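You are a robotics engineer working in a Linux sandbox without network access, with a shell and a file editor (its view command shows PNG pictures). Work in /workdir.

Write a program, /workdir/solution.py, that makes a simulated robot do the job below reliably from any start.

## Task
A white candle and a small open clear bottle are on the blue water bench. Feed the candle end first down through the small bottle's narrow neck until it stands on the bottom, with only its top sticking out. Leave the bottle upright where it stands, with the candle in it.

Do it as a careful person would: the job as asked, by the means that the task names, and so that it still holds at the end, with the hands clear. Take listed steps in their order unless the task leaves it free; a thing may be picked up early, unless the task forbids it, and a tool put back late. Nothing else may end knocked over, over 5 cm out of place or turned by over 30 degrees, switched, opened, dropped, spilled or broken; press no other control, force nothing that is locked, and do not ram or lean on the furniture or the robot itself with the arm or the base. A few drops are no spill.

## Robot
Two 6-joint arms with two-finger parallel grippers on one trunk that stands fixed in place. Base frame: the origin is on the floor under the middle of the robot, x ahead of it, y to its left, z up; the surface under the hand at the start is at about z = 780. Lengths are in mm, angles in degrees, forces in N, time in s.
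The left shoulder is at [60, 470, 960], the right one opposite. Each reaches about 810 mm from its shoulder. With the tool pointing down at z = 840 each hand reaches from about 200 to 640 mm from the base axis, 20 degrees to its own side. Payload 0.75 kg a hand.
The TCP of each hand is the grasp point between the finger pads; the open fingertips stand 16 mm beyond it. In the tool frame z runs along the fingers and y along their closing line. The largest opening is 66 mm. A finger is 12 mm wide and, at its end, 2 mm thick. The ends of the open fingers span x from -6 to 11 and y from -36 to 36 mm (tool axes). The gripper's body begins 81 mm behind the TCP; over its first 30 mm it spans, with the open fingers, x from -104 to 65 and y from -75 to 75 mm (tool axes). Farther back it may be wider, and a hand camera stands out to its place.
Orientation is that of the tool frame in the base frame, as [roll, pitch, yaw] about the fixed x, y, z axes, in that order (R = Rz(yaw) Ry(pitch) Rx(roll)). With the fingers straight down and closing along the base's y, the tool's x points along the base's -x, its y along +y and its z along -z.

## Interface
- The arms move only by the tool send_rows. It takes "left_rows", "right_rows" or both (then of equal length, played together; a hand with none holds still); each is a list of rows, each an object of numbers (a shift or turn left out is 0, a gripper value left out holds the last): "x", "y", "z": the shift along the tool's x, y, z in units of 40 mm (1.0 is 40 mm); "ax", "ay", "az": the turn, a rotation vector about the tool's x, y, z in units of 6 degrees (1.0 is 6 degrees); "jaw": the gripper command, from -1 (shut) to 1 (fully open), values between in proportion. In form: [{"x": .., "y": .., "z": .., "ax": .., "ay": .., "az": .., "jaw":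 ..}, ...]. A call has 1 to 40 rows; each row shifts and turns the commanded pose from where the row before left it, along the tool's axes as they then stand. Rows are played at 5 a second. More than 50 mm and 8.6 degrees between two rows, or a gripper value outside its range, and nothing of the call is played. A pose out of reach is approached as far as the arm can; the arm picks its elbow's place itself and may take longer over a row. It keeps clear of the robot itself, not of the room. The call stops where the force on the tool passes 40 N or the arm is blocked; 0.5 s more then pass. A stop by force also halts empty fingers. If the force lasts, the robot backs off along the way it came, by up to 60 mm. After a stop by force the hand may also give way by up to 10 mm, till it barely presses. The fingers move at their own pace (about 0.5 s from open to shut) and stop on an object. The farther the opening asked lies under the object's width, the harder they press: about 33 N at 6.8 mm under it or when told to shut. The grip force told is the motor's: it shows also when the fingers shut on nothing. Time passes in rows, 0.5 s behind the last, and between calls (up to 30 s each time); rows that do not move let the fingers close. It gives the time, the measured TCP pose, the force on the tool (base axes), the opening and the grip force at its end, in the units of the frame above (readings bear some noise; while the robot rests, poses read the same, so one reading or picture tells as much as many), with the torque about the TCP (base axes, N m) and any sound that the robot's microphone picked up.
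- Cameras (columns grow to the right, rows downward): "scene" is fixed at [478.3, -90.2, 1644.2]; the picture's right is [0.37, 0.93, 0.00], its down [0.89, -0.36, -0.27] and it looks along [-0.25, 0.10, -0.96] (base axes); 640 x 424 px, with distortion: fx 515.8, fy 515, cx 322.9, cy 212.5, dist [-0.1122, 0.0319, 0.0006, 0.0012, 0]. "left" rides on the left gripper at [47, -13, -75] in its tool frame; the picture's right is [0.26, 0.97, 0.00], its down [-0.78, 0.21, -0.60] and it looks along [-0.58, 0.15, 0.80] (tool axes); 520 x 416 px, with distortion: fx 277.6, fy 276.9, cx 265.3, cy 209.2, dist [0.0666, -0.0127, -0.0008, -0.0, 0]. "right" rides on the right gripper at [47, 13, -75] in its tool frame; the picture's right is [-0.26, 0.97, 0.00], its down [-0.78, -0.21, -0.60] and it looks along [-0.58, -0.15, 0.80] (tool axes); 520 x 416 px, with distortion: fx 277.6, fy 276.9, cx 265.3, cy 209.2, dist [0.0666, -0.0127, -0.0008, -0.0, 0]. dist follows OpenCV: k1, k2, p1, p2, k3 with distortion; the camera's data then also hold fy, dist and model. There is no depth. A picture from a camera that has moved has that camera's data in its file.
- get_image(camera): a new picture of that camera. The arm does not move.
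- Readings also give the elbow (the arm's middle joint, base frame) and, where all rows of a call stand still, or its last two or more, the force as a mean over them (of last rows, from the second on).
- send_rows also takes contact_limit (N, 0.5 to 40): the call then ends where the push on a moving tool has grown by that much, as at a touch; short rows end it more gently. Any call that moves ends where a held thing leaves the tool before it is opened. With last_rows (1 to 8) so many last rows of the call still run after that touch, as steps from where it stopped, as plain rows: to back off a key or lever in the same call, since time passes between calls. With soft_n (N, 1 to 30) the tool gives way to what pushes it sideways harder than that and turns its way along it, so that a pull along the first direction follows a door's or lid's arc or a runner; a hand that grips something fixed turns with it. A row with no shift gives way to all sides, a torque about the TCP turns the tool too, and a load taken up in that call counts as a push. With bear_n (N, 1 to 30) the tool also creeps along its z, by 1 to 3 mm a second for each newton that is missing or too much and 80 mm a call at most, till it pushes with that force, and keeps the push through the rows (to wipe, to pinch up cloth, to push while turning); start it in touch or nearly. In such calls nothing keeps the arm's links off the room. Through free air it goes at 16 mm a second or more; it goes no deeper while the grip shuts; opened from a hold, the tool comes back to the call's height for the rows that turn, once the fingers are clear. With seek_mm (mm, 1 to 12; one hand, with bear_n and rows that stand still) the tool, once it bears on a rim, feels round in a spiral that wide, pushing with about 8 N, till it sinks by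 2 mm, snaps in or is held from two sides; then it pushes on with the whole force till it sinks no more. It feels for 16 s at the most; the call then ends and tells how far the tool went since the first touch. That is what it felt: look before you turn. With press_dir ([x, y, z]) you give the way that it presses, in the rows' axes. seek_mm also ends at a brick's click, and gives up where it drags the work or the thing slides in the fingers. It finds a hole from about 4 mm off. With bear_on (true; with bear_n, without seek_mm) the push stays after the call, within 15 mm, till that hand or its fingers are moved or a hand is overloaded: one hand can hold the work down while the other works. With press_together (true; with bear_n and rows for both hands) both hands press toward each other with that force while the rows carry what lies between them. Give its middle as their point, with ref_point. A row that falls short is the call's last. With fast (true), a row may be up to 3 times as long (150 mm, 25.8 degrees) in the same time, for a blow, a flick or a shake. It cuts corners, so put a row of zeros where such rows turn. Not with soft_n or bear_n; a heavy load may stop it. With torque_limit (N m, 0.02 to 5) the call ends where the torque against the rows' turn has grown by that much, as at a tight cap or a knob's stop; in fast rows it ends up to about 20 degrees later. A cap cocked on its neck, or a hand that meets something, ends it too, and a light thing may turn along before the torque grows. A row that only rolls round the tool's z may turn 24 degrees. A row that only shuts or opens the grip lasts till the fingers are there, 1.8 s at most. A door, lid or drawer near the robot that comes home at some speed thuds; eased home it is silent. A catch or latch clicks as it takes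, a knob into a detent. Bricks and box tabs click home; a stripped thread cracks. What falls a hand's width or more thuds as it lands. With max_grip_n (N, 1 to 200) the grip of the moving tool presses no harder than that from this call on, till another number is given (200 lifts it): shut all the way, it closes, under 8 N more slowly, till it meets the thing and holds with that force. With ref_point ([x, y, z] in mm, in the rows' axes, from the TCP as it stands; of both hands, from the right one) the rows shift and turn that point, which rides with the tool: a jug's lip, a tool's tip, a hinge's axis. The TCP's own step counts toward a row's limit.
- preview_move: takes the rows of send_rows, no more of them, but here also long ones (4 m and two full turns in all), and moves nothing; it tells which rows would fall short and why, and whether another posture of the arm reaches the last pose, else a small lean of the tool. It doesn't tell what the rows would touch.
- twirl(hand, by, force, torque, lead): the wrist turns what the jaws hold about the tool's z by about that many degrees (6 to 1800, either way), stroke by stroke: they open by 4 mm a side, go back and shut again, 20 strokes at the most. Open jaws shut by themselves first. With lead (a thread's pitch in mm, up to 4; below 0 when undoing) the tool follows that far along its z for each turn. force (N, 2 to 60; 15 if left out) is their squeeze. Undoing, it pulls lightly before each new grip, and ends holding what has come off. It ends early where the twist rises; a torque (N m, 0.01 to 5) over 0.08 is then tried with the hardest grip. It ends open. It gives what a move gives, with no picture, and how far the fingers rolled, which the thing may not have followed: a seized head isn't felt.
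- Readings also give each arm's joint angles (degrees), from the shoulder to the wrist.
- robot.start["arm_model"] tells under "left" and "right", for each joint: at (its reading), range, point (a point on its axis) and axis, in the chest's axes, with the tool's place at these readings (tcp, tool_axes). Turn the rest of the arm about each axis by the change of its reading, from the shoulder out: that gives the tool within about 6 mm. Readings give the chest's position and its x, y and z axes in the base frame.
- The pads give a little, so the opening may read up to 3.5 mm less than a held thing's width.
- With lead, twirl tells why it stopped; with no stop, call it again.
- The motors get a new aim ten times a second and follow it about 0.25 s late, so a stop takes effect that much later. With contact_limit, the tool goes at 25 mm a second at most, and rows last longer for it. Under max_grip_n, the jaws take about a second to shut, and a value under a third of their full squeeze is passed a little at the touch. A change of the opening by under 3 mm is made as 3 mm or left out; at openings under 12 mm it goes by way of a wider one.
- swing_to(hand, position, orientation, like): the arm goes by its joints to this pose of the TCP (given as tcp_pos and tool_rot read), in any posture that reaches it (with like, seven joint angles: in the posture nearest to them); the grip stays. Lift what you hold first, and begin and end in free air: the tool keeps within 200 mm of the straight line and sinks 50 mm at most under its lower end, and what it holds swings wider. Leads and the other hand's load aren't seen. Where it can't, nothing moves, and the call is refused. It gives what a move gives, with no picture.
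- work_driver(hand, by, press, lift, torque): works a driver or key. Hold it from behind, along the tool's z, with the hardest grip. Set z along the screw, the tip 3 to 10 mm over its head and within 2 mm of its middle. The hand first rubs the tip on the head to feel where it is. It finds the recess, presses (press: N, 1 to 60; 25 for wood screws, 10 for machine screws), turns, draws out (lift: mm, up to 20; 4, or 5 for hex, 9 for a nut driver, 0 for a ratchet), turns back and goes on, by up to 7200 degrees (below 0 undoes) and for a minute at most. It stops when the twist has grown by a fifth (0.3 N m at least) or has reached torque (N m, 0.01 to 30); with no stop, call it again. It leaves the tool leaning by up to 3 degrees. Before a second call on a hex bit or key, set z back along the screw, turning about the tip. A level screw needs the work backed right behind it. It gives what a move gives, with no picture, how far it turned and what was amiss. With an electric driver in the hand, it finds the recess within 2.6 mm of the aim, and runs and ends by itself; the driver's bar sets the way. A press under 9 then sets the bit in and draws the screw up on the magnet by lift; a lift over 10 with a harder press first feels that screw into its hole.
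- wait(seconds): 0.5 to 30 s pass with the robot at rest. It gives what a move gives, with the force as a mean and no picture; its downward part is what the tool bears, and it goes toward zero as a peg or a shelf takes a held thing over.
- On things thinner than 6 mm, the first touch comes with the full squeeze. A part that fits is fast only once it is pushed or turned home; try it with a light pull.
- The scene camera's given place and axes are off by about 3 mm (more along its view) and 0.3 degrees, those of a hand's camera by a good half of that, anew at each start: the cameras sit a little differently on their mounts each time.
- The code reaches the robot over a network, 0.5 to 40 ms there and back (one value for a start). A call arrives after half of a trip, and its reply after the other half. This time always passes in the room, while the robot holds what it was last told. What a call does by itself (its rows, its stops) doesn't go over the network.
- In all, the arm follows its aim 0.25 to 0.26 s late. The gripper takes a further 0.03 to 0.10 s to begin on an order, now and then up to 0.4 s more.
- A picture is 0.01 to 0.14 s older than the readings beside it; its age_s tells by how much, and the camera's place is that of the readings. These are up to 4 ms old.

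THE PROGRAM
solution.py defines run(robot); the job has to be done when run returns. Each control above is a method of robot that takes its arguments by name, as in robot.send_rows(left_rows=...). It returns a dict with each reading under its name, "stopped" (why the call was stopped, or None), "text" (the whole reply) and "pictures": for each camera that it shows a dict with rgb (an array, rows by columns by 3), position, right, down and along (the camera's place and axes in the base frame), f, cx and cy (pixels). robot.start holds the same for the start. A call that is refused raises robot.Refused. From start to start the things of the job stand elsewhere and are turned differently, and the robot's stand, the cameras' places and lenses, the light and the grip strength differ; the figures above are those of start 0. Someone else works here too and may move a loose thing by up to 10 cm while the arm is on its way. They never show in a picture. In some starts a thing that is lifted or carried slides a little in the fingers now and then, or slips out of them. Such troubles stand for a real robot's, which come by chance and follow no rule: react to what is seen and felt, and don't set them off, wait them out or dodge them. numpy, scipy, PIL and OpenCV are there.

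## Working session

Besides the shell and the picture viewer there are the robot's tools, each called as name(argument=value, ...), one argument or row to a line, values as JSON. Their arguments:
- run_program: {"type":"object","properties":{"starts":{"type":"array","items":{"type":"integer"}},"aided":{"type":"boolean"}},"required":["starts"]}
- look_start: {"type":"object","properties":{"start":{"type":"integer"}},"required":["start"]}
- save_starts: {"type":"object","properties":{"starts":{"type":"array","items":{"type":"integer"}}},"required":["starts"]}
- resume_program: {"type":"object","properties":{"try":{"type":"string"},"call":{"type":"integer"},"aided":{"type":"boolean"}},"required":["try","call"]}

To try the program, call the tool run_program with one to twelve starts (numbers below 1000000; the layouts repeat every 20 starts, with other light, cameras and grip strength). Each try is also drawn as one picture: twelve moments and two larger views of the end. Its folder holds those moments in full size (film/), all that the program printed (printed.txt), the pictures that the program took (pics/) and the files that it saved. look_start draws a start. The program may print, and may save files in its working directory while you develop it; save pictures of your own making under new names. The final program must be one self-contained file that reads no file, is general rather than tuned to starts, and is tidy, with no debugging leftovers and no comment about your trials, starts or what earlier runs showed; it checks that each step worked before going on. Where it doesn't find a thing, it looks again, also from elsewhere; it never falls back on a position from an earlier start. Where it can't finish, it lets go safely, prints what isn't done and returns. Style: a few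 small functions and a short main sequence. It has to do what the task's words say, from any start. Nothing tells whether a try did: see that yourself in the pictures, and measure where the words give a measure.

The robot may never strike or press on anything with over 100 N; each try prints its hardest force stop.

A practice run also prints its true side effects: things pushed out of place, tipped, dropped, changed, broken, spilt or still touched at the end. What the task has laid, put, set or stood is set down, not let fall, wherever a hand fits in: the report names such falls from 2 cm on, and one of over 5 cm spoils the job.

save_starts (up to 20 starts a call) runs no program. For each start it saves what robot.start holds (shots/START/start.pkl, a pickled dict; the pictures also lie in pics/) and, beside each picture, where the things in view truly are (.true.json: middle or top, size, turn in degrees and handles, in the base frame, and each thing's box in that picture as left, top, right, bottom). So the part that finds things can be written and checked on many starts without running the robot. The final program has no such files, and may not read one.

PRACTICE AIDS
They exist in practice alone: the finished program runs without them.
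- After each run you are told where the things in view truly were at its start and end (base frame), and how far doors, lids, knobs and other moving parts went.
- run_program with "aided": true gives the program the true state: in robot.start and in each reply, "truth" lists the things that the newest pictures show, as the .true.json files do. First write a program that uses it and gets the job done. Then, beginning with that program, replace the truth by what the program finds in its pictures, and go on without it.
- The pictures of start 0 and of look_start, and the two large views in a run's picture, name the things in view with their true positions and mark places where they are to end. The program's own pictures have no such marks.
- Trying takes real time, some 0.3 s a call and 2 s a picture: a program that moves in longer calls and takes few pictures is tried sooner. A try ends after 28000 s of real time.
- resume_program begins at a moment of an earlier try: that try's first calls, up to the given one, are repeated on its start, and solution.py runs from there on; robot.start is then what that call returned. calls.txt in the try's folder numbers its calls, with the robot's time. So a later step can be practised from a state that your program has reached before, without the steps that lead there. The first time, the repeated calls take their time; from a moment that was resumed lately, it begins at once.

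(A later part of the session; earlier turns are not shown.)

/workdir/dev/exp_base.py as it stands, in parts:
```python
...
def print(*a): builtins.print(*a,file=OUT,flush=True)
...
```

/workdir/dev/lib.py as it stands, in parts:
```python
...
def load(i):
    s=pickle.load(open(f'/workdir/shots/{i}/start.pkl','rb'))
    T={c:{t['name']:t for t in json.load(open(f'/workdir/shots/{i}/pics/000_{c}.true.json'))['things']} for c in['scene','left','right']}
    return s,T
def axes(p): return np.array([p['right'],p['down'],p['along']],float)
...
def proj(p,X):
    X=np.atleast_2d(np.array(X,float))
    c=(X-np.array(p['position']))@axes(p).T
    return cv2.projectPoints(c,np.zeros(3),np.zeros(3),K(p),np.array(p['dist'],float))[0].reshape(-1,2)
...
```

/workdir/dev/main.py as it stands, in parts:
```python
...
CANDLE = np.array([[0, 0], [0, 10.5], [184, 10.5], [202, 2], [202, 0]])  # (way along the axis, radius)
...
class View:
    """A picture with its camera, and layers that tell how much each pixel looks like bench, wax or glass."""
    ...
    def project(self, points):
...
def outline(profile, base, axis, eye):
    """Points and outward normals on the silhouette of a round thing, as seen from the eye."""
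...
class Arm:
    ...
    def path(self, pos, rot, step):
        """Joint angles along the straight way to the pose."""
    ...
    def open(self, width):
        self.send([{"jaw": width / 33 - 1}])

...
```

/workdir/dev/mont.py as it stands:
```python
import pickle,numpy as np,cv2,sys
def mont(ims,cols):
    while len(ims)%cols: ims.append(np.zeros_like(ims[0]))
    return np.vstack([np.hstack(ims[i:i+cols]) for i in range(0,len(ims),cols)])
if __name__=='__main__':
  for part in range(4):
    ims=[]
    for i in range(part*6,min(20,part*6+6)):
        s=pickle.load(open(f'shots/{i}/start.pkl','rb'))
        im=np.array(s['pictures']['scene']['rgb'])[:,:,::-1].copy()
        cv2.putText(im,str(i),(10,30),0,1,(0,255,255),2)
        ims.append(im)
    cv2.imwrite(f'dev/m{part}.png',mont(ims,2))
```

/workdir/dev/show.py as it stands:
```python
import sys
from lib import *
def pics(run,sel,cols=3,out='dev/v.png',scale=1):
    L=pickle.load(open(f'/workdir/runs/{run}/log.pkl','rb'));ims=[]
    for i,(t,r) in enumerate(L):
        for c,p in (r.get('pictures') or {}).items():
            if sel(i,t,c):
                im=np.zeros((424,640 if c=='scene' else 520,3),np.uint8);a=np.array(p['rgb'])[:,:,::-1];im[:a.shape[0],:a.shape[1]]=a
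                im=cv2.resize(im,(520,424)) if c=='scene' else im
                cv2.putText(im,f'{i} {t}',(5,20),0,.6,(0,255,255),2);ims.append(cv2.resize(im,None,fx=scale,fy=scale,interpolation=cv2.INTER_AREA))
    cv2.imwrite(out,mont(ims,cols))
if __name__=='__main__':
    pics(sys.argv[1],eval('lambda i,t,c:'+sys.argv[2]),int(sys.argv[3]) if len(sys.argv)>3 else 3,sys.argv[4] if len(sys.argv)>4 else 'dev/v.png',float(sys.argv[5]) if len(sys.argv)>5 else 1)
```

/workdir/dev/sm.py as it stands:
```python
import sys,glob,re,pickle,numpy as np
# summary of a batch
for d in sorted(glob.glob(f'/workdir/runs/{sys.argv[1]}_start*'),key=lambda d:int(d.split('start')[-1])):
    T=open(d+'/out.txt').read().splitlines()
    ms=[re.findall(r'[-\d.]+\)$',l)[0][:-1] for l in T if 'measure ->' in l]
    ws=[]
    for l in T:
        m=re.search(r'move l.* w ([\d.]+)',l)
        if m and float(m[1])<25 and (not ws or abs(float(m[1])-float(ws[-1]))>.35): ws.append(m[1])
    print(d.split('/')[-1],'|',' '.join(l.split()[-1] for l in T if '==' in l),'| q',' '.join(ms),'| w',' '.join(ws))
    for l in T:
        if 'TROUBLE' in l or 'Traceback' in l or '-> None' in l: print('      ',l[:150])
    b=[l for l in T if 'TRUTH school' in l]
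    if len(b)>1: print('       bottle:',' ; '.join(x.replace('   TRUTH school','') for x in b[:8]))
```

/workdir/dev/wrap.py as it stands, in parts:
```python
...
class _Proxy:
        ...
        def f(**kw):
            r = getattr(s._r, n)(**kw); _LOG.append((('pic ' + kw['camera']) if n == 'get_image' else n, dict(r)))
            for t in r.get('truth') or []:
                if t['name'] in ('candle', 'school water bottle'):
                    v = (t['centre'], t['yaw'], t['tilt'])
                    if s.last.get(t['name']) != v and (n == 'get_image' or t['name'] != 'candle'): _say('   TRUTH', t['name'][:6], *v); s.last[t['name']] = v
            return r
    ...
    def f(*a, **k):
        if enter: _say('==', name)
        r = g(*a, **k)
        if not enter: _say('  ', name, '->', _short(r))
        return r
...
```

```bash
cd /workdir/dev && python3 sm.py 022; head -40 ../runs/022_start2011/out.txt | cut -c1-170
```

```text
022_start2001 | survey make_room pick stand_up feed let_go | q 0.94 0.95 0.96 0.74 0.76 0.73 0.68 0.81 | w 19.2
022_start2002 | survey make_room pick stand_up feed let_go | q 0.92 0.95 0.89 0.73 0.84 0.74 0.76 0.97 | w 19.4
022_start2003 | survey make_room pick stand_up feed let_go | q 0.99 0.91 0.95 0.85 0.86 0.68 0.73 0.92 | w 19.3
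022_start2005 | survey make_room pick stand_up feed let_go | q 0.99 1.00 1.00 0.94 0.90 0.84 0.80 0.78 0.86 | w 19.5
022_start2006 | survey make_room pick stand_up feed let_go | q 0.99 0.97 0.99 0.91 0.88 0.84 0.70 0.62 1.00 | w 19.4
022_start2008 | survey make_room pick stand_up feed let_go | q 0.78 0.95 0.98 0.93 0.86 0.82 0.79 0.78 1.00 | w 19.4 18.6
022_start2009 | survey make_room pick stand_up put_back survey make_room pick stand_up feed let_go | q 0.91 0.97 0.93 0.82 0.86 0.68 0.59 0.78 | w 19.1 16.8
       19 TROUBLE stopped in row 6 (left hand): the held thing left the tool; the commanded pose is now the measured one
022_start2011 | survey make_room pick put_back survey make_room pick put_back survey make_room pick put_back survey make_room pick put_back survey make_room pick put_back survey make_room pick put_back survey make_room pick put_back survey make_room pick put_back survey make_room pick put_back survey make_room pick put_back | q  | w 
       9 TROUBLE the candle is not where it was
       19 TROUBLE the candle is not where it was
       29 TROUBLE the candle is not where it was
       39 TROUBLE the candle is not where it was
       49 TROUBLE the candle is not where it was
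       59 TROUBLE the candle is not where it was
       69 TROUBLE the candle is not where it was
       79 TROUBLE the candle is not where it was
       89 TROUBLE the candle is not where it was
       99 TROUBLE the candle is not where it was
022_start2012 | survey make_room pick pick stand_up feed let_go | q 0.95 1.00 0.96 0.72 0.83 0.78 0.77 1.00 | w 19.2
022_start2013 | survey make_room pick stand_up feed let_go | q 1.00 0.92 0.93 0.88 0.84 0.86 0.49 0.86 | w 19.3
022_start2017 | survey make_room pick stand_up put_back survey make_room pick pick stand_up put_back survey make_room pick stand_up put_back survey make_room pick pick stand_up feed let_go | q 0.96 0.99 0.96 0.81 0.75 0.72 0.70 0.81 | w 19.2 16.8
       21 TROUBLE stopped in row 7 (left hand): the held thing left the tool; the commanded pose is now the measured one
       65 TROUBLE stopped in row 5 (left hand): the held thing left the tool; the commanded pose is now the measured one
       86 TROUBLE stopped in row 11 (left hand): the held thing left the tool; the commanded pose is now the measured one
022_start2020 | survey make_room pick stand_up feed let_go | q 0.95 0.95 0.92 0.85 0.74 0.80 0.59 1.00 | w 19.4
0 == survey
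1 move l [ 260.  330. 1080.] calls 1 err [1.3 0.8 1.6] [-0.6 -0.7  0.3] w 66.0 F [8.1, -7.2, 4.7] t 2.4
2 move r [ 347.9  -63.1 1030. ] calls 1 err [ 0.7  0.1 -2. ] [-0.3  0.2  0. ] w 66.0 F [-14.6, -20.0, -9.5] t 3.9
3 move r [ 260. -330. 1080.] calls 1 err [-1.3 -0.4  1.1] [ 1.2 -0.6 -0.3] w 66.0 F [10.3, 7.5, 5.4] t 7.2
4    find_bottle -> [375.4 -40.  780. ]
4    find_candle -> ([368.2 278.  789. ] [  -1. -100.   -0.])
4 == make_room
4 == pick
6 move l [366.9 102.  980. ] calls 1 err [ -1.7   0.5 -11. ] [ 0.9  0.8 -0.3] w 46.0 F [-11.2, 13.0, -4.7] t 13.4
7 move r [ 280.4 -204.6 1060. ] calls 1 err [-0.9 -4.5 -5.1] [-0.9  0.9 -0. ] w 66.0 F [-7.4, -9.0, -4.6] t 15.5
9 TROUBLE the candle is not where it was
9 == put_back
10 == survey
11 move l [ 365.5  101.7 1030. ] calls 1 err [-0.4 -1.   1.1] [ 0.2 -0.  -0.1] w 66.0 F [0.4, 0.5, -8.5] t 18.1
12 move l [ 260.  330. 1080.] calls 1 err [-2.7  1.   6.7] [-0.7 -0.5  0.2] w 66.0 F [7.7, -7.3, 5.7] t 23.2
13 move r [ 260. -330. 1080.] calls 1 err [2.  3.4 1.9] [ 1.  -0.5  0.2] w 66.0 F [8.6, 8.0, 5.8] t 25.4
14    find_bottle -> [375.6 -39.6 780. ]
14    find_candle -> ([368.3 277.7 789. ] [  -1. -100.   -0.])
14 == make_room
14 == pick
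16 move l [366.9 101.7 980. ] calls 1 err [ 0.4 -0.4 -9.5] [ 0.7  0.7 -0.4] w 46.0 F [-10.0, 13.1, -2.5] t 31.6
17 move r [ 280.6 -204.1 1060. ] calls 1 err [-0.3 -1.5 -5. ] [-1.   0.5 -0.4] w 66.0 F [-7.6, -10.1, -5.7] t 33.7
19 TROUBLE the candle is not where it was
19 == put_back
20 == survey
21 move l [ 368.2  100.  1030. ] calls 1 err [ 0.5 -1.8  0.9] [-0.1  0.1 -0. ] w 66.0 F [0.6, 0.8, -9.0] t 36.3
22 move l [ 260.  330. 1080.] calls 1 err [-4.2  0.6  3.9] [-0.8 -0.8  0.2] w 66.0 F [8.1, -7.3, 5.7] t 41.4
23 move r [ 260. -330. 1080.] calls 1 err [ 0.9 -0.8  4.1] [ 0.9 -0.9  0.2] w 66.0 F [9.0, 7.3, 5.7] t 43.5
24    find_bottle -> [375.4 -40.  780. ]
24    find_candle -> ([368.3 278.  789. ] [  -1. -100.   -0.])
24 == make_room
24 == pick
26 move l [366.9 102.  980. ] calls 1 err [ 1.2 -0.  -9.3] [ 1.   0.7 -0.1] w 46.0 F [-11.8, 13.8, -2.9] t 49.7
27 move r [ 280.4 -204.6 1060. ] calls 1 err [-2.1 -1.8 -5.5] [-0.8  1.  -0.4] w 66.0 F [-7.2, -9.7, -4.3] t 51.8
29 TROUBLE the candle is not where it was
29 == put_back
30 == survey
31 move l [ 368.5  101.4 1030. ] calls 1 err [-1.5  1.2  1.5] [-0.3  0.  -0.1] w 66.0 F [-0.2, 1.1, -7.2] t 54.4
32 move l [ 260.  330. 1080.] calls 1 err [-0.3  0.5  2.6] [-1.1 -0.8  0.3] w 66.0 F [8.0, -7.4, 5.6] t 59.5
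33 move r [ 260. -330. 1080.] calls 1 err [0.3 1.9 5. ] [ 1.1 -1.   0.5] w 66.0 F [8.7, 5.9, 4.1] t 61.7
```

```bash
cd /workdir && cat > dev/a24.py <<'E'
import sys,pickle,numpy as np,cv2
sys.path.insert(0,'dev'); from main import *
d='022_start2011'; ims=[]
L=pickle.load(open(f'runs/{d}/log.pkl','rb')); FF=pickle.load(open(f'runs/{d}/fits.pkl','rb'))
for i in (9,19,29):
    F=[f for f in FF if f[0]==i][0]
    pic=L[i][1]['pictures']['left']; v=View(pic,3.)
    base,axis,m=F[3]; print(d,i,base.round(1),axis.round(3),m,F[2][1].round(1),F[2][2].round(2))
    a=np.ascontiguousarray(pic['rgb'][...,::-1]); b=cv2.cvtColor(np.uint8(v.layers['wax']*255),cv2.COLOR_GRAY2BGR)
    for (bb,aa,col) in ((base,axis,(0,0,255)),(F[2][1],F[2][2],(0,255,0))):
      p,n=outline(CANDLE,bb,aa,v.eye); px=v.project(p)
      for q in px:
        for im in (a,b): cv2.circle(im,tuple(np.int32(q.round())),1,col,-1)
    ims.append(np.vstack([a,b]))
cv2.imwrite('dev/v.png',np.hstack(ims))
E
python3 dev/a24.py
```

```text
022_start2011 9 [407.5 279.5 793.5] [-0.028 -1.    -0.015] 0.32608695652173914 [368.2 278.  789. ] [-0.01 -1.   -0.  ]
022_start2011 19 [408.3 281.2 788.7] [-0.032 -0.999 -0.017] 0.3333333333333333 [368.3 277.7 789. ] [-0.01 -1.   -0.  ]
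022_start2011 29 [407.9 278.3 790.7] [-0.029 -1.    -0.008] 0.35507246376811596 [368.3 278.  789. ] [-0.01 -1.   -0.  ]
```

View /workdir/dev/v.png

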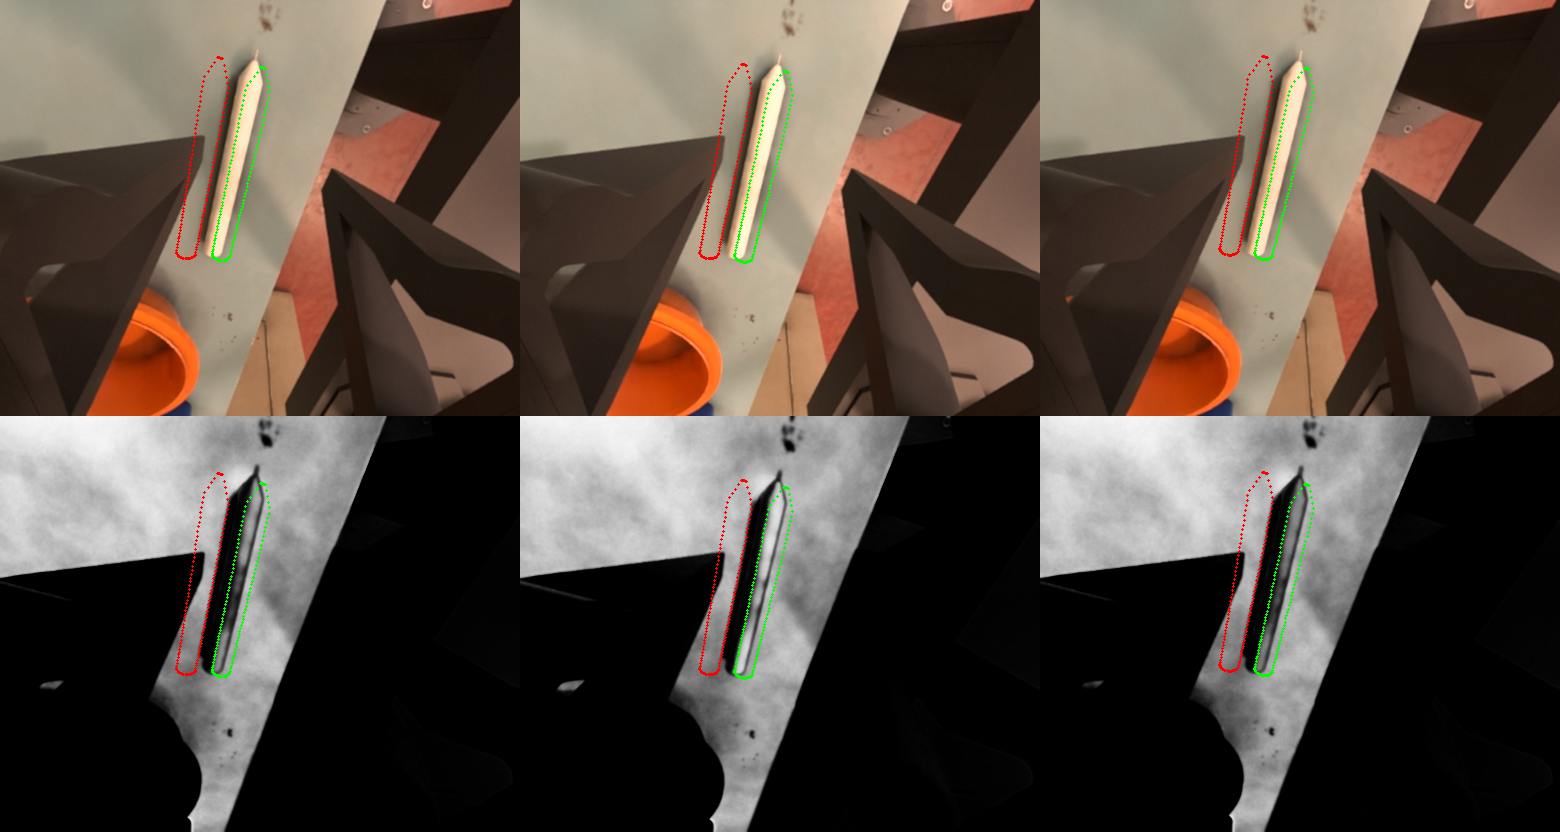

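save_starts(
  starts=[2011,3001,3002,3003,3004,3005,3006,3007,3008,3009,3010,3011,3012,3013,3014,3015,3016,3017,3018,3019],
)

```text
shots/2011: start.pkl, pics/000_scene.true.json, pics/000_right.true.json, pics/000_left.true.json
shots/3001: start.pkl, pics/000_scene.true.json, pics/000_right.true.json, pics/000_left.true.json
shots/3002: start.pkl, pics/000_scene.true.json, pics/000_right.true.json, pics/000_left.true.json
shots/3003: start.pkl, pics/000_scene.true.json, pics/000_right.true.json, pics/000_left.true.json
shots/3004: start.pkl, pics/000_scene.true.json, pics/000_right.true.json, pics/000_left.true.json
shots/3005: start.pkl, pics/000_scene.true.json, pics/000_right.true.json, pics/000_left.true.json
shots/3006: start.pkl, pics/000_scene.true.json, pics/000_right.true.json, pics/000_left.true.json
shots/3007: start.pkl, pics/000_scene.true.json, pics/000_right.true.json, pics/000_left.true.json
shots/3008: start.pkl, pics/000_scene.true.json, pics/000_right.true.json, pics/000_left.true.json
shots/3009: start.pkl, pics/000_scene.true.json, pics/000_right.true.json, pics/000_left.true.json
shots/3010: start.pkl, pics/000_scene.true.json, pics/000_right.true.json, pics/000_left.true.json
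shots/3011: start.pkl, pics/000_scene.true.json, pics/000_right.true.json, pics/000_left.true.json
shots/3012: start.pkl, pics/000_scene.true.json, pics/000_right.true.json, pics/000_left.true.json
shots/3013: start.pkl, pics/000_scene.true.json, pics/000_right.true.json, pics/000_left.true.json
shots/3014: start.pkl, pics/000_scene.true.json, pics/000_right.true.json, pics/000_left.true.json
shots/3015: start.pkl, pics/000_scene.true.json, pics/000_right.true.json, pics/000_left.true.json
shots/3016: start.pkl, pics/000_scene.true.json, pics/000_right.true.json, pics/000_left.true.json
shots/3017: start.pkl, pics/000_scene.true.json, pics/000_right.true.json, pics/000_left.true.json
shots/3018: start.pkl, pics/000_scene.true.json, pics/000_right.true.json, pics/000_left.true.json
shots/3019: start.pkl, pics/000_scene.true.json, pics/000_right.true.json, pics/000_left.true.json
```

```bash
cd /workdir && ls shots | tr '\n' ' '; ls shots/0 shots/0/pics; cat dev/lib.py | head -30
```

```text
0 1 10 11 12 13 14 15 16 17 18 19 2 2011 3 3001 3002 3003 3004 3005 3006 3007 3008 3009 3010 3011 3012 3013 3014 3015 3016 3017 3018 3019 4 5 6 7 8 9 shots/0:
pics
start.pkl

shots/0/pics:
000_left.json
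000_left.png
000_left.true.json
000_right.json
000_right.png
000_right.true.json
000_scene.json
000_scene.png
000_scene.true.json
import pickle,numpy as np,cv2,json
from scipy.spatial.transform import Rotation as Rot
from mont import mont
def load(i):
    s=pickle.load(open(f'/workdir/shots/{i}/start.pkl','rb'))
    T={c:{t['name']:t for t in json.load(open(f'/workdir/shots/{i}/pics/000_{c}.true.json'))['things']} for c in['scene','left','right']}
    return s,T
def axes(p): return np.array([p['right'],p['down'],p['along']],float)
def K(p): return np.array([[p['f'],0,p['cx']],[0,p.get('fy',p['f']),p['cy']],[0,0,1.]])
def proj(p,X):
    X=np.atleast_2d(np.array(X,float))
    c=(X-np.array(p['position']))@axes(p).T
    return cv2.projectPoints(c,np.zeros(3),np.zeros(3),K(p),np.array(p['dist'],float))[0].reshape(-1,2)
def ray(p,uv):
    n=cv2.undistortPoints(np.array(uv,float).reshape(-1,1,2),K(p),np.array(p['dist'],float)).reshape(-1,2)
    d=np.c_[n,np.ones(len(n))]@axes(p)
    return d/np.linalg.norm(d,axis=1,keepdims=True)
def onz(p,uv,z):
    d=ray(p,uv);o=np.array(p['position'])
    return o+d*((z-o[2])/d[:,2:3])
```

save_starts(
  starts=[3020,3021,3022,3023,3024,3025,3026,3027,3028,3029,3030,3031,3032,3033,3034,3035,3036,3037,3038,3039],
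)

```text
shots/3020: start.pkl, pics/000_scene.true.json, pics/000_right.true.json, pics/000_left.true.json
shots/3021: start.pkl, pics/000_scene.true.json, pics/000_right.true.json, pics/000_left.true.json
shots/3022: start.pkl, pics/000_scene.true.json, pics/000_right.true.json, pics/000_left.true.json
shots/3023: start.pkl, pics/000_scene.true.json, pics/000_right.true.json, pics/000_left.true.json
shots/3024: start.pkl, pics/000_scene.true.json, pics/000_right.true.json, pics/000_left.true.json
shots/3025: start.pkl, pics/000_scene.true.json, pics/000_right.true.json, pics/000_left.true.json
shots/3026: start.pkl, pics/000_scene.true.json, pics/000_right.true.json, pics/000_left.true.json
shots/3027: start.pkl, pics/000_scene.true.json, pics/000_right.true.json, pics/000_left.true.json
shots/3028: start.pkl, pics/000_scene.true.json, pics/000_right.true.json, pics/000_left.true.json
shots/3029: start.pkl, pics/000_scene.true.json, pics/000_right.true.json, pics/000_left.true.json
shots/3030: start.pkl, pics/000_scene.true.json, pics/000_right.true.json, pics/000_left.true.json
shots/3031: start.pkl, pics/000_scene.true.json, pics/000_right.true.json, pics/000_left.true.json
shots/3032: start.pkl, pics/000_scene.true.json, pics/000_right.true.json, pics/000_left.true.json
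shots/3033: start.pkl, pics/000_scene.true.json, pics/000_right.true.json, pics/000_left.true.json
shots/3034: start.pkl, pics/000_scene.true.json, pics/000_right.true.json, pics/000_left.true.json
shots/3035: start.pkl, pics/000_scene.true.json, pics/000_right.true.json, pics/000_left.true.json
shots/3036: start.pkl, pics/000_scene.true.json, pics/000_right.true.json, pics/000_left.true.json
shots/3037: start.pkl, pics/000_scene.true.json, pics/000_right.true.json, pics/000_left.true.json
shots/3038: start.pkl, pics/000_scene.true.json, pics/000_right.true.json, pics/000_left.true.json
shots/3039: start.pkl, pics/000_scene.true.json, pics/000_right.true.json, pics/000_left.true.json
```

save_starts(
  starts=[3040,3041,3042,3043,3044,3045,3046,3047,3048,3049,3050,3051,3052,3053,3054,3055,3056,3057,3058,3059],
)

```text
shots/3040: start.pkl, pics/000_scene.true.json, pics/000_right.true.json, pics/000_left.true.json
shots/3041: start.pkl, pics/000_scene.true.json, pics/000_right.true.json, pics/000_left.true.json
shots/3042: start.pkl, pics/000_scene.true.json, pics/000_right.true.json, pics/000_left.true.json
shots/3043: start.pkl, pics/000_scene.true.json, pics/000_right.true.json, pics/000_left.true.json
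shots/3044: start.pkl, pics/000_scene.true.json, pics/000_right.true.json, pics/000_left.true.json
shots/3045: start.pkl, pics/000_scene.true.json, pics/000_right.true.json, pics/000_left.true.json
shots/3046: start.pkl, pics/000_scene.true.json, pics/000_right.true.json, pics/000_left.true.json
shots/3047: start.pkl, pics/000_scene.true.json, pics/000_right.true.json, pics/000_left.true.json
shots/3048: start.pkl, pics/000_scene.true.json, pics/000_right.true.json, pics/000_left.true.json
shots/3049: start.pkl, pics/000_scene.true.json, pics/000_right.true.json, pics/000_left.true.json
shots/3050: start.pkl, pics/000_scene.true.json, pics/000_right.true.json, pics/000_left.true.json
shots/3051: start.pkl, pics/000_scene.true.json, pics/000_right.true.json, pics/000_left.true.json
shots/3052: start.pkl, pics/000_scene.true.json, pics/000_right.true.json, pics/000_left.true.json
shots/3053: start.pkl, pics/000_scene.true.json, pics/000_right.true.json, pics/000_left.true.json
shots/3054: start.pkl, pics/000_scene.true.json, pics/000_right.true.json, pics/000_left.true.json
shots/3055: start.pkl, pics/000_scene.true.json, pics/000_right.true.json, pics/000_left.true.json
shots/3056: start.pkl, pics/000_scene.true.json, pics/000_right.true.json, pics/000_left.true.json
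shots/3057: start.pkl, pics/000_scene.true.json, pics/000_right.true.json, pics/000_left.true.json
shots/3058: start.pkl, pics/000_scene.true.json, pics/000_right.true.json, pics/000_left.true.json
shots/3059: start.pkl, pics/000_scene.true.json, pics/000_right.true.json, pics/000_left.true.json
```

save_starts(
  starts=[3060,3061,3062,3063,3064,3065,3066,3067,3068,3069,3070,3071,3072,3073,3074,3075,3076,3077,3078,3079],
)

```text
shots/3060: start.pkl, pics/000_scene.true.json, pics/000_right.true.json, pics/000_left.true.json
shots/3061: start.pkl, pics/000_scene.true.json, pics/000_right.true.json, pics/000_left.true.json
shots/3062: start.pkl, pics/000_scene.true.json, pics/000_right.true.json, pics/000_left.true.json
shots/3063: start.pkl, pics/000_scene.true.json, pics/000_right.true.json, pics/000_left.true.json
shots/3064: start.pkl, pics/000_scene.true.json, pics/000_right.true.json, pics/000_left.true.json
shots/3065: start.pkl, pics/000_scene.true.json, pics/000_right.true.json, pics/000_left.true.json
shots/3066: start.pkl, pics/000_scene.true.json, pics/000_right.true.json, pics/000_left.true.json
shots/3067: start.pkl, pics/000_scene.true.json, pics/000_right.true.json, pics/000_left.true.json
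shots/3068: start.pkl, pics/000_scene.true.json, pics/000_right.true.json, pics/000_left.true.json
shots/3069: start.pkl, pics/000_scene.true.json, pics/000_right.true.json, pics/000_left.true.json
shots/3070: start.pkl, pics/000_scene.true.json, pics/000_right.true.json, pics/000_left.true.json
shots/3071: start.pkl, pics/000_scene.true.json, pics/000_right.true.json, pics/000_left.true.json
shots/3072: start.pkl, pics/000_scene.true.json, pics/000_right.true.json, pics/000_left.true.json
shots/3073: start.pkl, pics/000_scene.true.json, pics/000_right.true.json, pics/000_left.true.json
shots/3074: start.pkl, pics/000_scene.true.json, pics/000_right.true.json, pics/000_left.true.json
shots/3075: start.pkl, pics/000_scene.true.json, pics/000_right.true.json, pics/000_left.true.json
shots/3076: start.pkl, pics/000_scene.true.json, pics/000_right.true.json, pics/000_left.true.json
shots/3077: start.pkl, pics/000_scene.true.json, pics/000_right.true.json, pics/000_left.true.json
shots/3078: start.pkl, pics/000_scene.true.json, pics/000_right.true.json, pics/000_left.true.json
shots/3079: start.pkl, pics/000_scene.true.json, pics/000_right.true.json, pics/000_left.true.json
```

save_starts(
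  starts=[3080,3081,3082,3083,3084,3085,3086,3087,3088,3089,3090,3091,3092,3093,3094,3095,3096,3097,3098,3099],
)

```text
shots/3080: start.pkl, pics/000_scene.true.json, pics/000_right.true.json, pics/000_left.true.json
shots/3081: start.pkl, pics/000_scene.true.json, pics/000_right.true.json, pics/000_left.true.json
shots/3082: start.pkl, pics/000_scene.true.json, pics/000_right.true.json, pics/000_left.true.json
shots/3083: start.pkl, pics/000_scene.true.json, pics/000_right.true.json, pics/000_left.true.json
shots/3084: start.pkl, pics/000_scene.true.json, pics/000_right.true.json, pics/000_left.true.json
shots/3085: start.pkl, pics/000_scene.true.json, pics/000_right.true.json, pics/000_left.true.json
shots/3086: start.pkl, pics/000_scene.true.json, pics/000_right.true.json, pics/000_left.true.json
shots/3087: start.pkl, pics/000_scene.true.json, pics/000_right.true.json, pics/000_left.true.json
shots/3088: start.pkl, pics/000_scene.true.json, pics/000_right.true.json, pics/000_left.true.json
shots/3089: start.pkl, pics/000_scene.true.json, pics/000_right.true.json, pics/000_left.true.json
shots/3090: start.pkl, pics/000_scene.true.json, pics/000_right.true.json, pics/000_left.true.json
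shots/3091: start.pkl, pics/000_scene.true.json, pics/000_right.true.json, pics/000_left.true.json
shots/3092: start.pkl, pics/000_scene.true.json, pics/000_right.true.json, pics/000_left.true.json
shots/3093: start.pkl, pics/000_scene.true.json, pics/000_right.true.json, pics/000_left.true.json
shots/3094: start.pkl, pics/000_scene.true.json, pics/000_right.true.json, pics/000_left.true.json
shots/3095: start.pkl, pics/000_scene.true.json, pics/000_right.true.json, pics/000_left.true.json
shots/3096: start.pkl, pics/000_scene.true.json, pics/000_right.true.json, pics/000_left.true.json
shots/3097: start.pkl, pics/000_scene.true.json, pics/000_right.true.json, pics/000_left.true.json
shots/3098: start.pkl, pics/000_scene.true.json, pics/000_right.true.json, pics/000_left.true.json
shots/3099: start.pkl, pics/000_scene.true.json, pics/000_right.true.json, pics/000_left.true.json
```

```bash
cd /workdir && python3 dev/show.py 022_start2011 "i<10" 3 dev/v.png 0.8
```

```text
(no output)
```

View /workdir/dev/v.png

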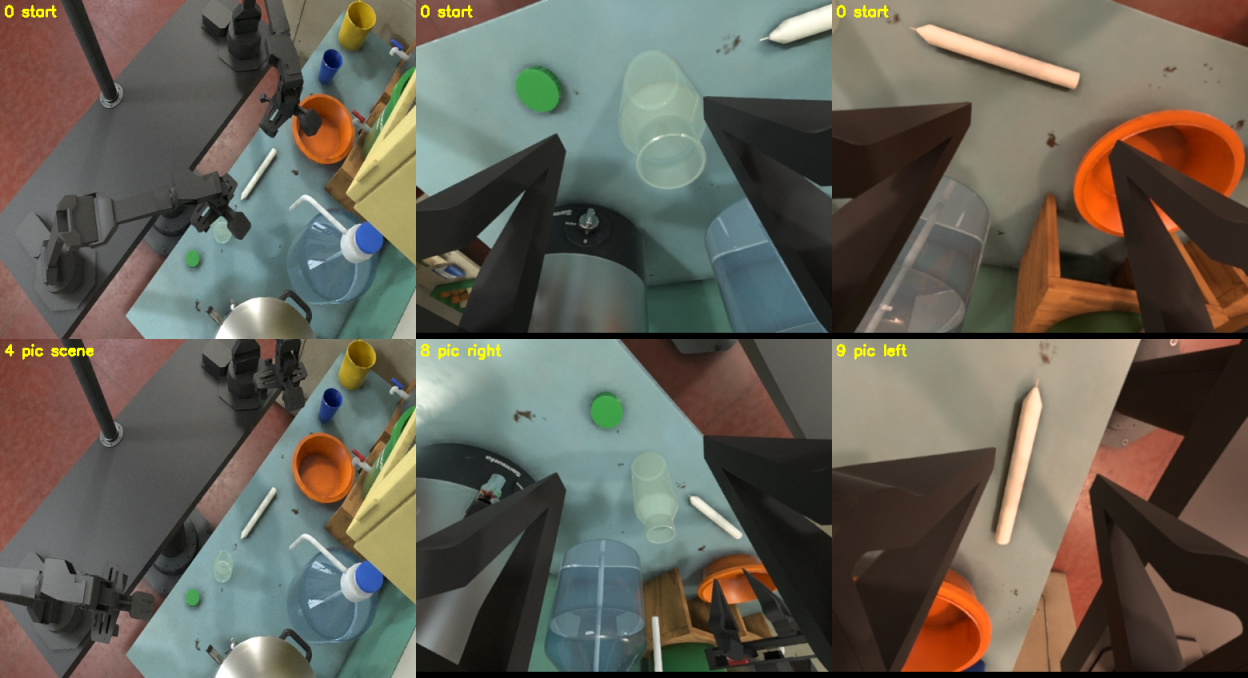

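```bash
cd /workdir/dev && cat > a25.py <<'E'
import glob,os,sys
from lib import *
from scipy.ndimage import map_coordinates
ids=sorted(int(os.path.basename(d)) for d in glob.glob('/workdir/shots/*'))
R=[]
for i in ids:
    s,T=load(i)
    allT={k:v for c in T for k,v in T[c].items()}
    c=np.array(allT['candle']['centre'] if 'candle' in allT else load(i%20)[1]['scene']['candle']['centre'],float)
    G=np.mgrid[-40:120:4,-380:130:4,0:1].reshape(3,-1).T+[c[0],c[1],780]
    for cam in ('scene','left','right'):
        p=s['pictures'][cam]; im=cv2.GaussianBlur(np.float32(p['rgb']),(0,0),1.5)
        cc=(G-p['position'])@axes(p).T; ok=(cc[:,2]>50)&(np.hypot(cc[:,0],cc[:,1])<1.3*cc[:,2])
        px=proj(p,G[ok]); h,w=im.shape[:2]; px=px[(px[:,0]>0)&(px[:,0]<w-1)&(px[:,1]>0)&(px[:,1]<h-1)].astype(int)
        v=np.log(im[px[:,1],px[:,0]]+4); v=v[v[:,1]>np.percentile(v[:,1],90)-0.5]
        m=np.median(v,0); R.append((i,cam,np.median(v[:,0]-v[:,1]),np.median(v[:,1]-v[:,2]),m[1],len(v),(np.array(p['rgb']).max(2)>=254).mean()))
pickle.dump(R,open('casts.pkl','wb'))
for cam in ('scene','left','right'):
    A=np.array([r[2:] for r in R if r[1]==cam]); print(cam); print(np.percentile(A,[0,2,10,50,90,98,100],axis=0).round(2).T)
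for r in R:
    if abs(r[2]+.21)>.09 or abs(r[3]-.01)>.09 or abs(r[4]-5)>.35: print(r[:2],np.round(r[2:],2))
E
python3 a25.py
```

```text
scene
[[-3.20000e-01 -2.70000e-01 -2.40000e-01 -2.00000e-01 -1.80000e-01
  -1.70000e-01 -1.20000e-01]
 [-1.90000e-01 -5.00000e-02 -2.00000e-02  0.00000e+00  3.00000e-02
   4.00000e-02  7.00000e-02]
 [ 4.77000e+00  4.85000e+00  4.92000e+00  5.03000e+00  5.11000e+00
   5.18000e+00  5.20000e+00]
 [ 2.82900e+03  2.99922e+03  3.18060e+03  4.16050e+03  4.76570e+03
   4.98342e+03  5.10800e+03]
 [ 0.00000e+00  0.00000e+00  0.00000e+00  0.00000e+00  0.00000e+00
   1.00000e-02  1.00000e-02]]
left
[[-2.60000e-01 -2.50000e-01 -2.30000e-01 -2.00000e-01 -1.60000e-01
  -1.40000e-01  5.00000e-02]
 [-4.00000e-02 -2.00000e-02 -1.00000e-02  1.00000e-02  3.00000e-02
   5.00000e-02  1.40000e-01]
 [ 4.83000e+00  4.87000e+00  4.93000e+00  5.05000e+00  5.15000e+00
   5.24000e+00  5.32000e+00]
 [ 1.03000e+02  7.65280e+02  1.55370e+03  2.70800e+03  3.31570e+03
   3.48088e+03  3.64200e+03]
 [ 0.00000e+00  0.00000e+00  0.00000e+00  0.00000e+00  1.00000e-02
   4.00000e-02  6.00000e-02]]
right
[[-3.30000e-01 -2.80000e-01 -2.50000e-01 -2.20000e-01 -1.90000e-01
  -1.70000e-01 -1.60000e-01]
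 [-7.00000e-02 -4.00000e-02 -2.00000e-02  1.00000e-02  3.00000e-02
   4.00000e-02  9.00000e-02]
 [ 3.73000e+00  4.90000e+00  4.97000e+00  5.08000e+00  5.17000e+00
   5.25000e+00  5.43000e+00]
 [ 1.62400e+03  2.03318e+03  2.38990e+03  2.99500e+03  3.51420e+03
   3.85802e+03  3.95000e+03]
 [ 0.00000e+00  0.00000e+00  0.00000e+00  0.00000e+00  1.00000e-02
   1.00000e-02  6.00000e-02]]
(2011, 'left') [5.000e-02 1.400e-01 4.920e+00 2.831e+03 1.000e-02]
(3022, 'right') [-3.300e-01 -7.000e-02  4.970e+00  3.612e+03  0.000e+00]
(3025, 'right') [-3.000e-01 -5.000e-02  5.390e+00  3.385e+03  1.000e-02]
(3035, 'right') [-2.300e-01  3.000e-02  3.730e+00  2.947e+03  0.000e+00]
(3050, 'scene') [-3.200e-01 -5.000e-02  4.910e+00  4.799e+03  0.000e+00]
(3065, 'scene') [-3.00e-01 -5.00e-02  5.02e+00  3.58e+03  0.00e+00]
(3076, 'scene') [-2.10e-01 -1.90e-01  4.96e+00  3.07e+03  0.00e+00]
(3087, 'right') [-1.900e-01  4.000e-02  5.430e+00  3.291e+03  6.000e-02]
```

```bash
cd /workdir/dev && cat > a26.py <<'E'
import glob,os,sys
from lib import *
np.set_printoptions(suppress=True,linewidth=200)
ids=sorted(int(os.path.basename(d)) for d in glob.glob('/workdir/shots/*'))
R=[]
for i in ids:
    s,T=load(i)
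    for cam in ('scene','left','right'):
        im=np.float32(s['pictures'][cam]['rgb']); g=im[...,1]
        hp=g-cv2.GaussianBlur(g,(0,0),1.5); c=np.log(im[...,0]+4)-np.log(g+4); hc=c-cv2.GaussianBlur(c,(0,0),2)
        g1=np.hypot(*np.gradient(cv2.GaussianBlur(g,(0,0),.5))); g3=np.hypot(*np.gradient(cv2.GaussianBlur(g,(0,0),2.5)))
        e=g3>np.percentile(g3,98)
        R.append((i,cam,np.median(np.abs(hp)),100*np.median(np.abs(hc)),np.mean(g1[e]**2)/np.mean(g3[e]**2),np.median(g),np.percentile(g,1),np.percentile(g,99)))
for cam in ('scene','left','right'):
    A=np.array([r[2:] for r in R if r[1]==cam]); print(cam); print(np.percentile(A,[0,2,10,50,90,98,100],axis=0).round(2).T)
    I=[r[0] for r in R if r[1]==cam]
    print('noisy',[I[k] for k in np.argsort(-A[:,0])[:4]],'cnoisy',[I[k] for k in np.argsort(-A[:,1])[:4]],'blur',[I[k] for k in np.argsort(A[:,2])[:4]],'dark',[I[k] for k in np.argsort(A[:,5])[:3]],'haze',[I[k] for k in np.argsort(-A[:,4])[:3]])
E
python3 a26.py
cat > a27.py <<'E'
import sys
from lib import *
ims=[]
for a in sys.argv[1:]:
    i,c=a.split(':'); c={'s':'scene','l':'left','r':'right'}[c]
    im=cv2.resize(np.array(load(i)[0]['pictures'][c]['rgb'])[...,::-1],(520,416)); cv2.putText(im,a,(5,20),0,.6,(0,255,255),2); ims.append(im)
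cv2.imwrite('v.png',mont(ims,3))
E
python3 a27.py 3022:r 3025:r 3035:r 3050:s 3076:s 3087:r
```

```text
scene
[[  0.59   0.61   0.71   1.     1.56   1.71   1.98]
 [  0.47   0.49   0.55   0.74   1.08   1.18   1.27]
 [  3.54   3.79   4.05   4.69   5.35   5.91   6.22]
 [ 68.    75.14  82.    91.    99.1  105.62 110.  ]
 [ 10.    11.    15.    20.    26.    29.62  31.  ]
 [155.   162.76 173.   194.2  220.1  236.62 243.  ]]
noisy [3041, 3098, 3089, 17] cnoisy [3041, 3098, 17, 3045] blur [3071, 3021, 3058, 13] dark [3044, 3067, 3049] haze [3079, 3012, 3056]
left
[[  0.58   0.61   0.68   0.91   1.59   1.71   1.78]
 [  0.47   0.57   0.62   0.83   1.28   1.46   1.54]
 [  2.82   2.98   3.17   4.03   4.91   5.21   5.34]
 [ 66.    74.    79.    94.   107.1  121.48 145.  ]
 [ 14.    15.    17.    21.    26.    29.62  33.  ]
 [155.   163.38 178.   217.5  251.1  255.   255.  ]]
noisy [3071, 3062, 3059, 3051] cnoisy [3062, 3040, 3067, 3091] blur [3058, 3012, 19, 3040] dark [3098, 3091, 3078] haze [13, 3018, 3059]
right
[[  0.53   0.56   0.61   0.83   1.43   1.64   1.73]
 [  0.42   0.46   0.53   0.72   1.11   1.38   1.98]
 [  2.82   3.03   3.3    3.99   4.98   5.22   5.38]
 [ 22.    72.38  78.9  101.5  115.1  127.   159.  ]
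 [  1.    15.14  18.9   23.    28.    31.62  40.  ]
 [ 48.   158.76 173.6  193.5  224.   250.34 255.  ]]
noisy [3087, 19, 3036, 10] cnoisy [3035, 10, 19, 3036] blur [3096, 10, 3037, 3059] dark [3035, 3067, 3073] haze [3087, 3025, 3061]
```

View /workdir/dev/v.png

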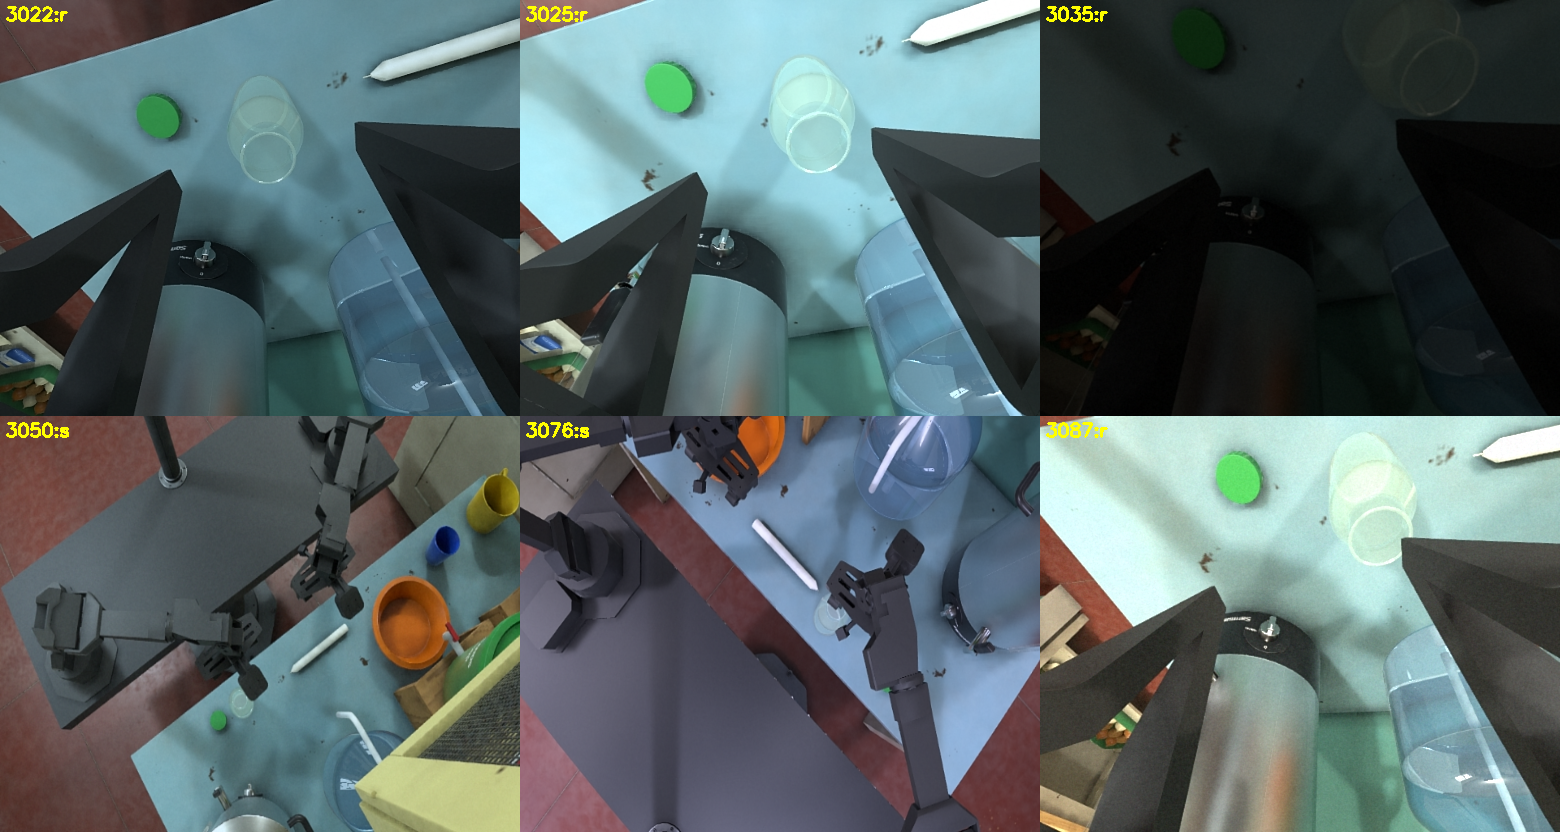

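save_starts(
  starts=[3100,3101,3102,3103,3104,3105,3106,3107,3108,3109,3110,3111,3112,3113,3114,3115,3116,3117,3118,3119],
)

```text
shots/3100: start.pkl, pics/000_scene.true.json, pics/000_right.true.json, pics/000_left.true.json
shots/3101: start.pkl, pics/000_scene.true.json, pics/000_right.true.json, pics/000_left.true.json
shots/3102: start.pkl, pics/000_scene.true.json, pics/000_right.true.json, pics/000_left.true.json
shots/3103: start.pkl, pics/000_scene.true.json, pics/000_right.true.json, pics/000_left.true.json
shots/3104: start.pkl, pics/000_scene.true.json, pics/000_right.true.json, pics/000_left.true.json
shots/3105: start.pkl, pics/000_scene.true.json, pics/000_right.true.json, pics/000_left.true.json
shots/3106: start.pkl, pics/000_scene.true.json, pics/000_right.true.json, pics/000_left.true.json
shots/3107: start.pkl, pics/000_scene.true.json, pics/000_right.true.json, pics/000_left.true.json
shots/3108: start.pkl, pics/000_scene.true.json, pics/000_right.true.json, pics/000_left.true.json
shots/3109: start.pkl, pics/000_scene.true.json, pics/000_right.true.json, pics/000_left.true.json
shots/3110: start.pkl, pics/000_scene.true.json, pics/000_right.true.json, pics/000_left.true.json
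shots/3111: start.pkl, pics/000_scene.true.json, pics/000_right.true.json, pics/000_left.true.json
shots/3112: start.pkl, pics/000_scene.true.json, pics/000_right.true.json, pics/000_left.true.json
shots/3113: start.pkl, pics/000_scene.true.json, pics/000_right.true.json, pics/000_left.true.json
shots/3114: start.pkl, pics/000_scene.true.json, pics/000_right.true.json, pics/000_left.true.json
shots/3115: start.pkl, pics/000_scene.true.json, pics/000_right.true.json, pics/000_left.true.json
shots/3116: start.pkl, pics/000_scene.true.json, pics/000_right.true.json, pics/000_left.true.json
shots/3117: start.pkl, pics/000_scene.true.json, pics/000_right.true.json, pics/000_left.true.json
shots/3118: start.pkl, pics/000_scene.true.json, pics/000_right.true.json, pics/000_left.true.json
shots/3119: start.pkl, pics/000_scene.true.json, pics/000_right.true.json, pics/000_left.true.json
```

save_starts(
  starts=[3120,3121,3122,3123,3124,3125,3126,3127,3128,3129,3130,3131,3132,3133,3134,3135,3136,3137,3138,3139],
)

```text
shots/3120: start.pkl, pics/000_scene.true.json, pics/000_right.true.json, pics/000_left.true.json
shots/3121: start.pkl, pics/000_scene.true.json, pics/000_right.true.json, pics/000_left.true.json
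shots/3122: start.pkl, pics/000_scene.true.json, pics/000_right.true.json, pics/000_left.true.json
shots/3123: start.pkl, pics/000_scene.true.json, pics/000_right.true.json, pics/000_left.true.json
shots/3124: start.pkl, pics/000_scene.true.json, pics/000_right.true.json, pics/000_left.true.json
shots/3125: start.pkl, pics/000_scene.true.json, pics/000_right.true.json, pics/000_left.true.json
shots/3126: start.pkl, pics/000_scene.true.json, pics/000_right.true.json, pics/000_left.true.json
shots/3127: start.pkl, pics/000_scene.true.json, pics/000_right.true.json, pics/000_left.true.json
shots/3128: start.pkl, pics/000_scene.true.json, pics/000_right.true.json, pics/000_left.true.json
shots/3129: start.pkl, pics/000_scene.true.json, pics/000_right.true.json, pics/000_left.true.json
shots/3130: start.pkl, pics/000_scene.true.json, pics/000_right.true.json, pics/000_left.true.json
shots/3131: start.pkl, pics/000_scene.true.json, pics/000_right.true.json, pics/000_left.true.json
shots/3132: start.pkl, pics/000_scene.true.json, pics/000_right.true.json, pics/000_left.true.json
shots/3133: start.pkl, pics/000_scene.true.json, pics/000_right.true.json, pics/000_left.true.json
shots/3134: start.pkl, pics/000_scene.true.json, pics/000_right.true.json, pics/000_left.true.json
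shots/3135: start.pkl, pics/000_scene.true.json, pics/000_right.true.json, pics/000_left.true.json
shots/3136: start.pkl, pics/000_scene.true.json, pics/000_right.true.json, pics/000_left.true.json
shots/3137: start.pkl, pics/000_scene.true.json, pics/000_right.true.json, pics/000_left.true.json
shots/3138: start.pkl, pics/000_scene.true.json, pics/000_right.true.json, pics/000_left.true.json
shots/3139: start.pkl, pics/000_scene.true.json, pics/000_right.true.json, pics/000_left.true.json
```

save_starts(
  starts=[3140,3141,3142,3143,3144,3145,3146,3147,3148,3149,3150,3151,3152,3153,3154,3155,3156,3157,3158,3159],
)

```text
shots/3140: start.pkl, pics/000_scene.true.json, pics/000_right.true.json, pics/000_left.true.json
shots/3141: start.pkl, pics/000_scene.true.json, pics/000_right.true.json, pics/000_left.true.json
shots/3142: start.pkl, pics/000_scene.true.json, pics/000_right.true.json, pics/000_left.true.json
shots/3143: start.pkl, pics/000_scene.true.json, pics/000_right.true.json, pics/000_left.true.json
shots/3144: start.pkl, pics/000_scene.true.json, pics/000_right.true.json, pics/000_left.true.json
shots/3145: start.pkl, pics/000_scene.true.json, pics/000_right.true.json, pics/000_left.true.json
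shots/3146: start.pkl, pics/000_scene.true.json, pics/000_right.true.json, pics/000_left.true.json
shots/3147: start.pkl, pics/000_scene.true.json, pics/000_right.true.json, pics/000_left.true.json
shots/3148: start.pkl, pics/000_scene.true.json, pics/000_right.true.json, pics/000_left.true.json
shots/3149: start.pkl, pics/000_scene.true.json, pics/000_right.true.json, pics/000_left.true.json
shots/3150: start.pkl, pics/000_scene.true.json, pics/000_right.true.json, pics/000_left.true.json
shots/3151: start.pkl, pics/000_scene.true.json, pics/000_right.true.json, pics/000_left.true.json
shots/3152: start.pkl, pics/000_scene.true.json, pics/000_right.true.json, pics/000_left.true.json
shots/3153: start.pkl, pics/000_scene.true.json, pics/000_right.true.json, pics/000_left.true.json
shots/3154: start.pkl, pics/000_scene.true.json, pics/000_right.true.json, pics/000_left.true.json
shots/3155: start.pkl, pics/000_scene.true.json, pics/000_right.true.json, pics/000_left.true.json
shots/3156: start.pkl, pics/000_scene.true.json, pics/000_right.true.json, pics/000_left.true.json
shots/3157: start.pkl, pics/000_scene.true.json, pics/000_right.true.json, pics/000_left.true.json
shots/3158: start.pkl, pics/000_scene.true.json, pics/000_right.true.json, pics/000_left.true.json
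shots/3159: start.pkl, pics/000_scene.true.json, pics/000_right.true.json, pics/000_left.true.json
```

save_starts(
  starts=[3160,3161,3162,3163,3164,3165,3166,3167,3168,3169,3170,3171,3172,3173,3174,3175,3176,3177,3178,3179],
)

```text
shots/3160: start.pkl, pics/000_scene.true.json, pics/000_right.true.json, pics/000_left.true.json
shots/3161: start.pkl, pics/000_scene.true.json, pics/000_right.true.json, pics/000_left.true.json
shots/3162: start.pkl, pics/000_scene.true.json, pics/000_right.true.json, pics/000_left.true.json
shots/3163: start.pkl, pics/000_scene.true.json, pics/000_right.true.json, pics/000_left.true.json
shots/3164: start.pkl, pics/000_scene.true.json, pics/000_right.true.json, pics/000_left.true.json
shots/3165: start.pkl, pics/000_scene.true.json, pics/000_right.true.json, pics/000_left.true.json
shots/3166: start.pkl, pics/000_scene.true.json, pics/000_right.true.json, pics/000_left.true.json
shots/3167: start.pkl, pics/000_scene.true.json, pics/000_right.true.json, pics/000_left.true.json
shots/3168: start.pkl, pics/000_scene.true.json, pics/000_right.true.json, pics/000_left.true.json
shots/3169: start.pkl, pics/000_scene.true.json, pics/000_right.true.json, pics/000_left.true.json
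shots/3170: start.pkl, pics/000_scene.true.json, pics/000_right.true.json, pics/000_left.true.json
shots/3171: start.pkl, pics/000_scene.true.json, pics/000_right.true.json, pics/000_left.true.json
shots/3172: start.pkl, pics/000_scene.true.json, pics/000_right.true.json, pics/000_left.true.json
shots/3173: start.pkl, pics/000_scene.true.json, pics/000_right.true.json, pics/000_left.true.json
shots/3174: start.pkl, pics/000_scene.true.json, pics/000_right.true.json, pics/000_left.true.json
shots/3175: start.pkl, pics/000_scene.true.json, pics/000_right.true.json, pics/000_left.true.json
shots/3176: start.pkl, pics/000_scene.true.json, pics/000_right.true.json, pics/000_left.true.json
shots/3177: start.pkl, pics/000_scene.true.json, pics/000_right.true.json, pics/000_left.true.json
shots/3178: start.pkl, pics/000_scene.true.json, pics/000_right.true.json, pics/000_left.true.json
shots/3179: start.pkl, pics/000_scene.true.json, pics/000_right.true.json, pics/000_left.true.json
```

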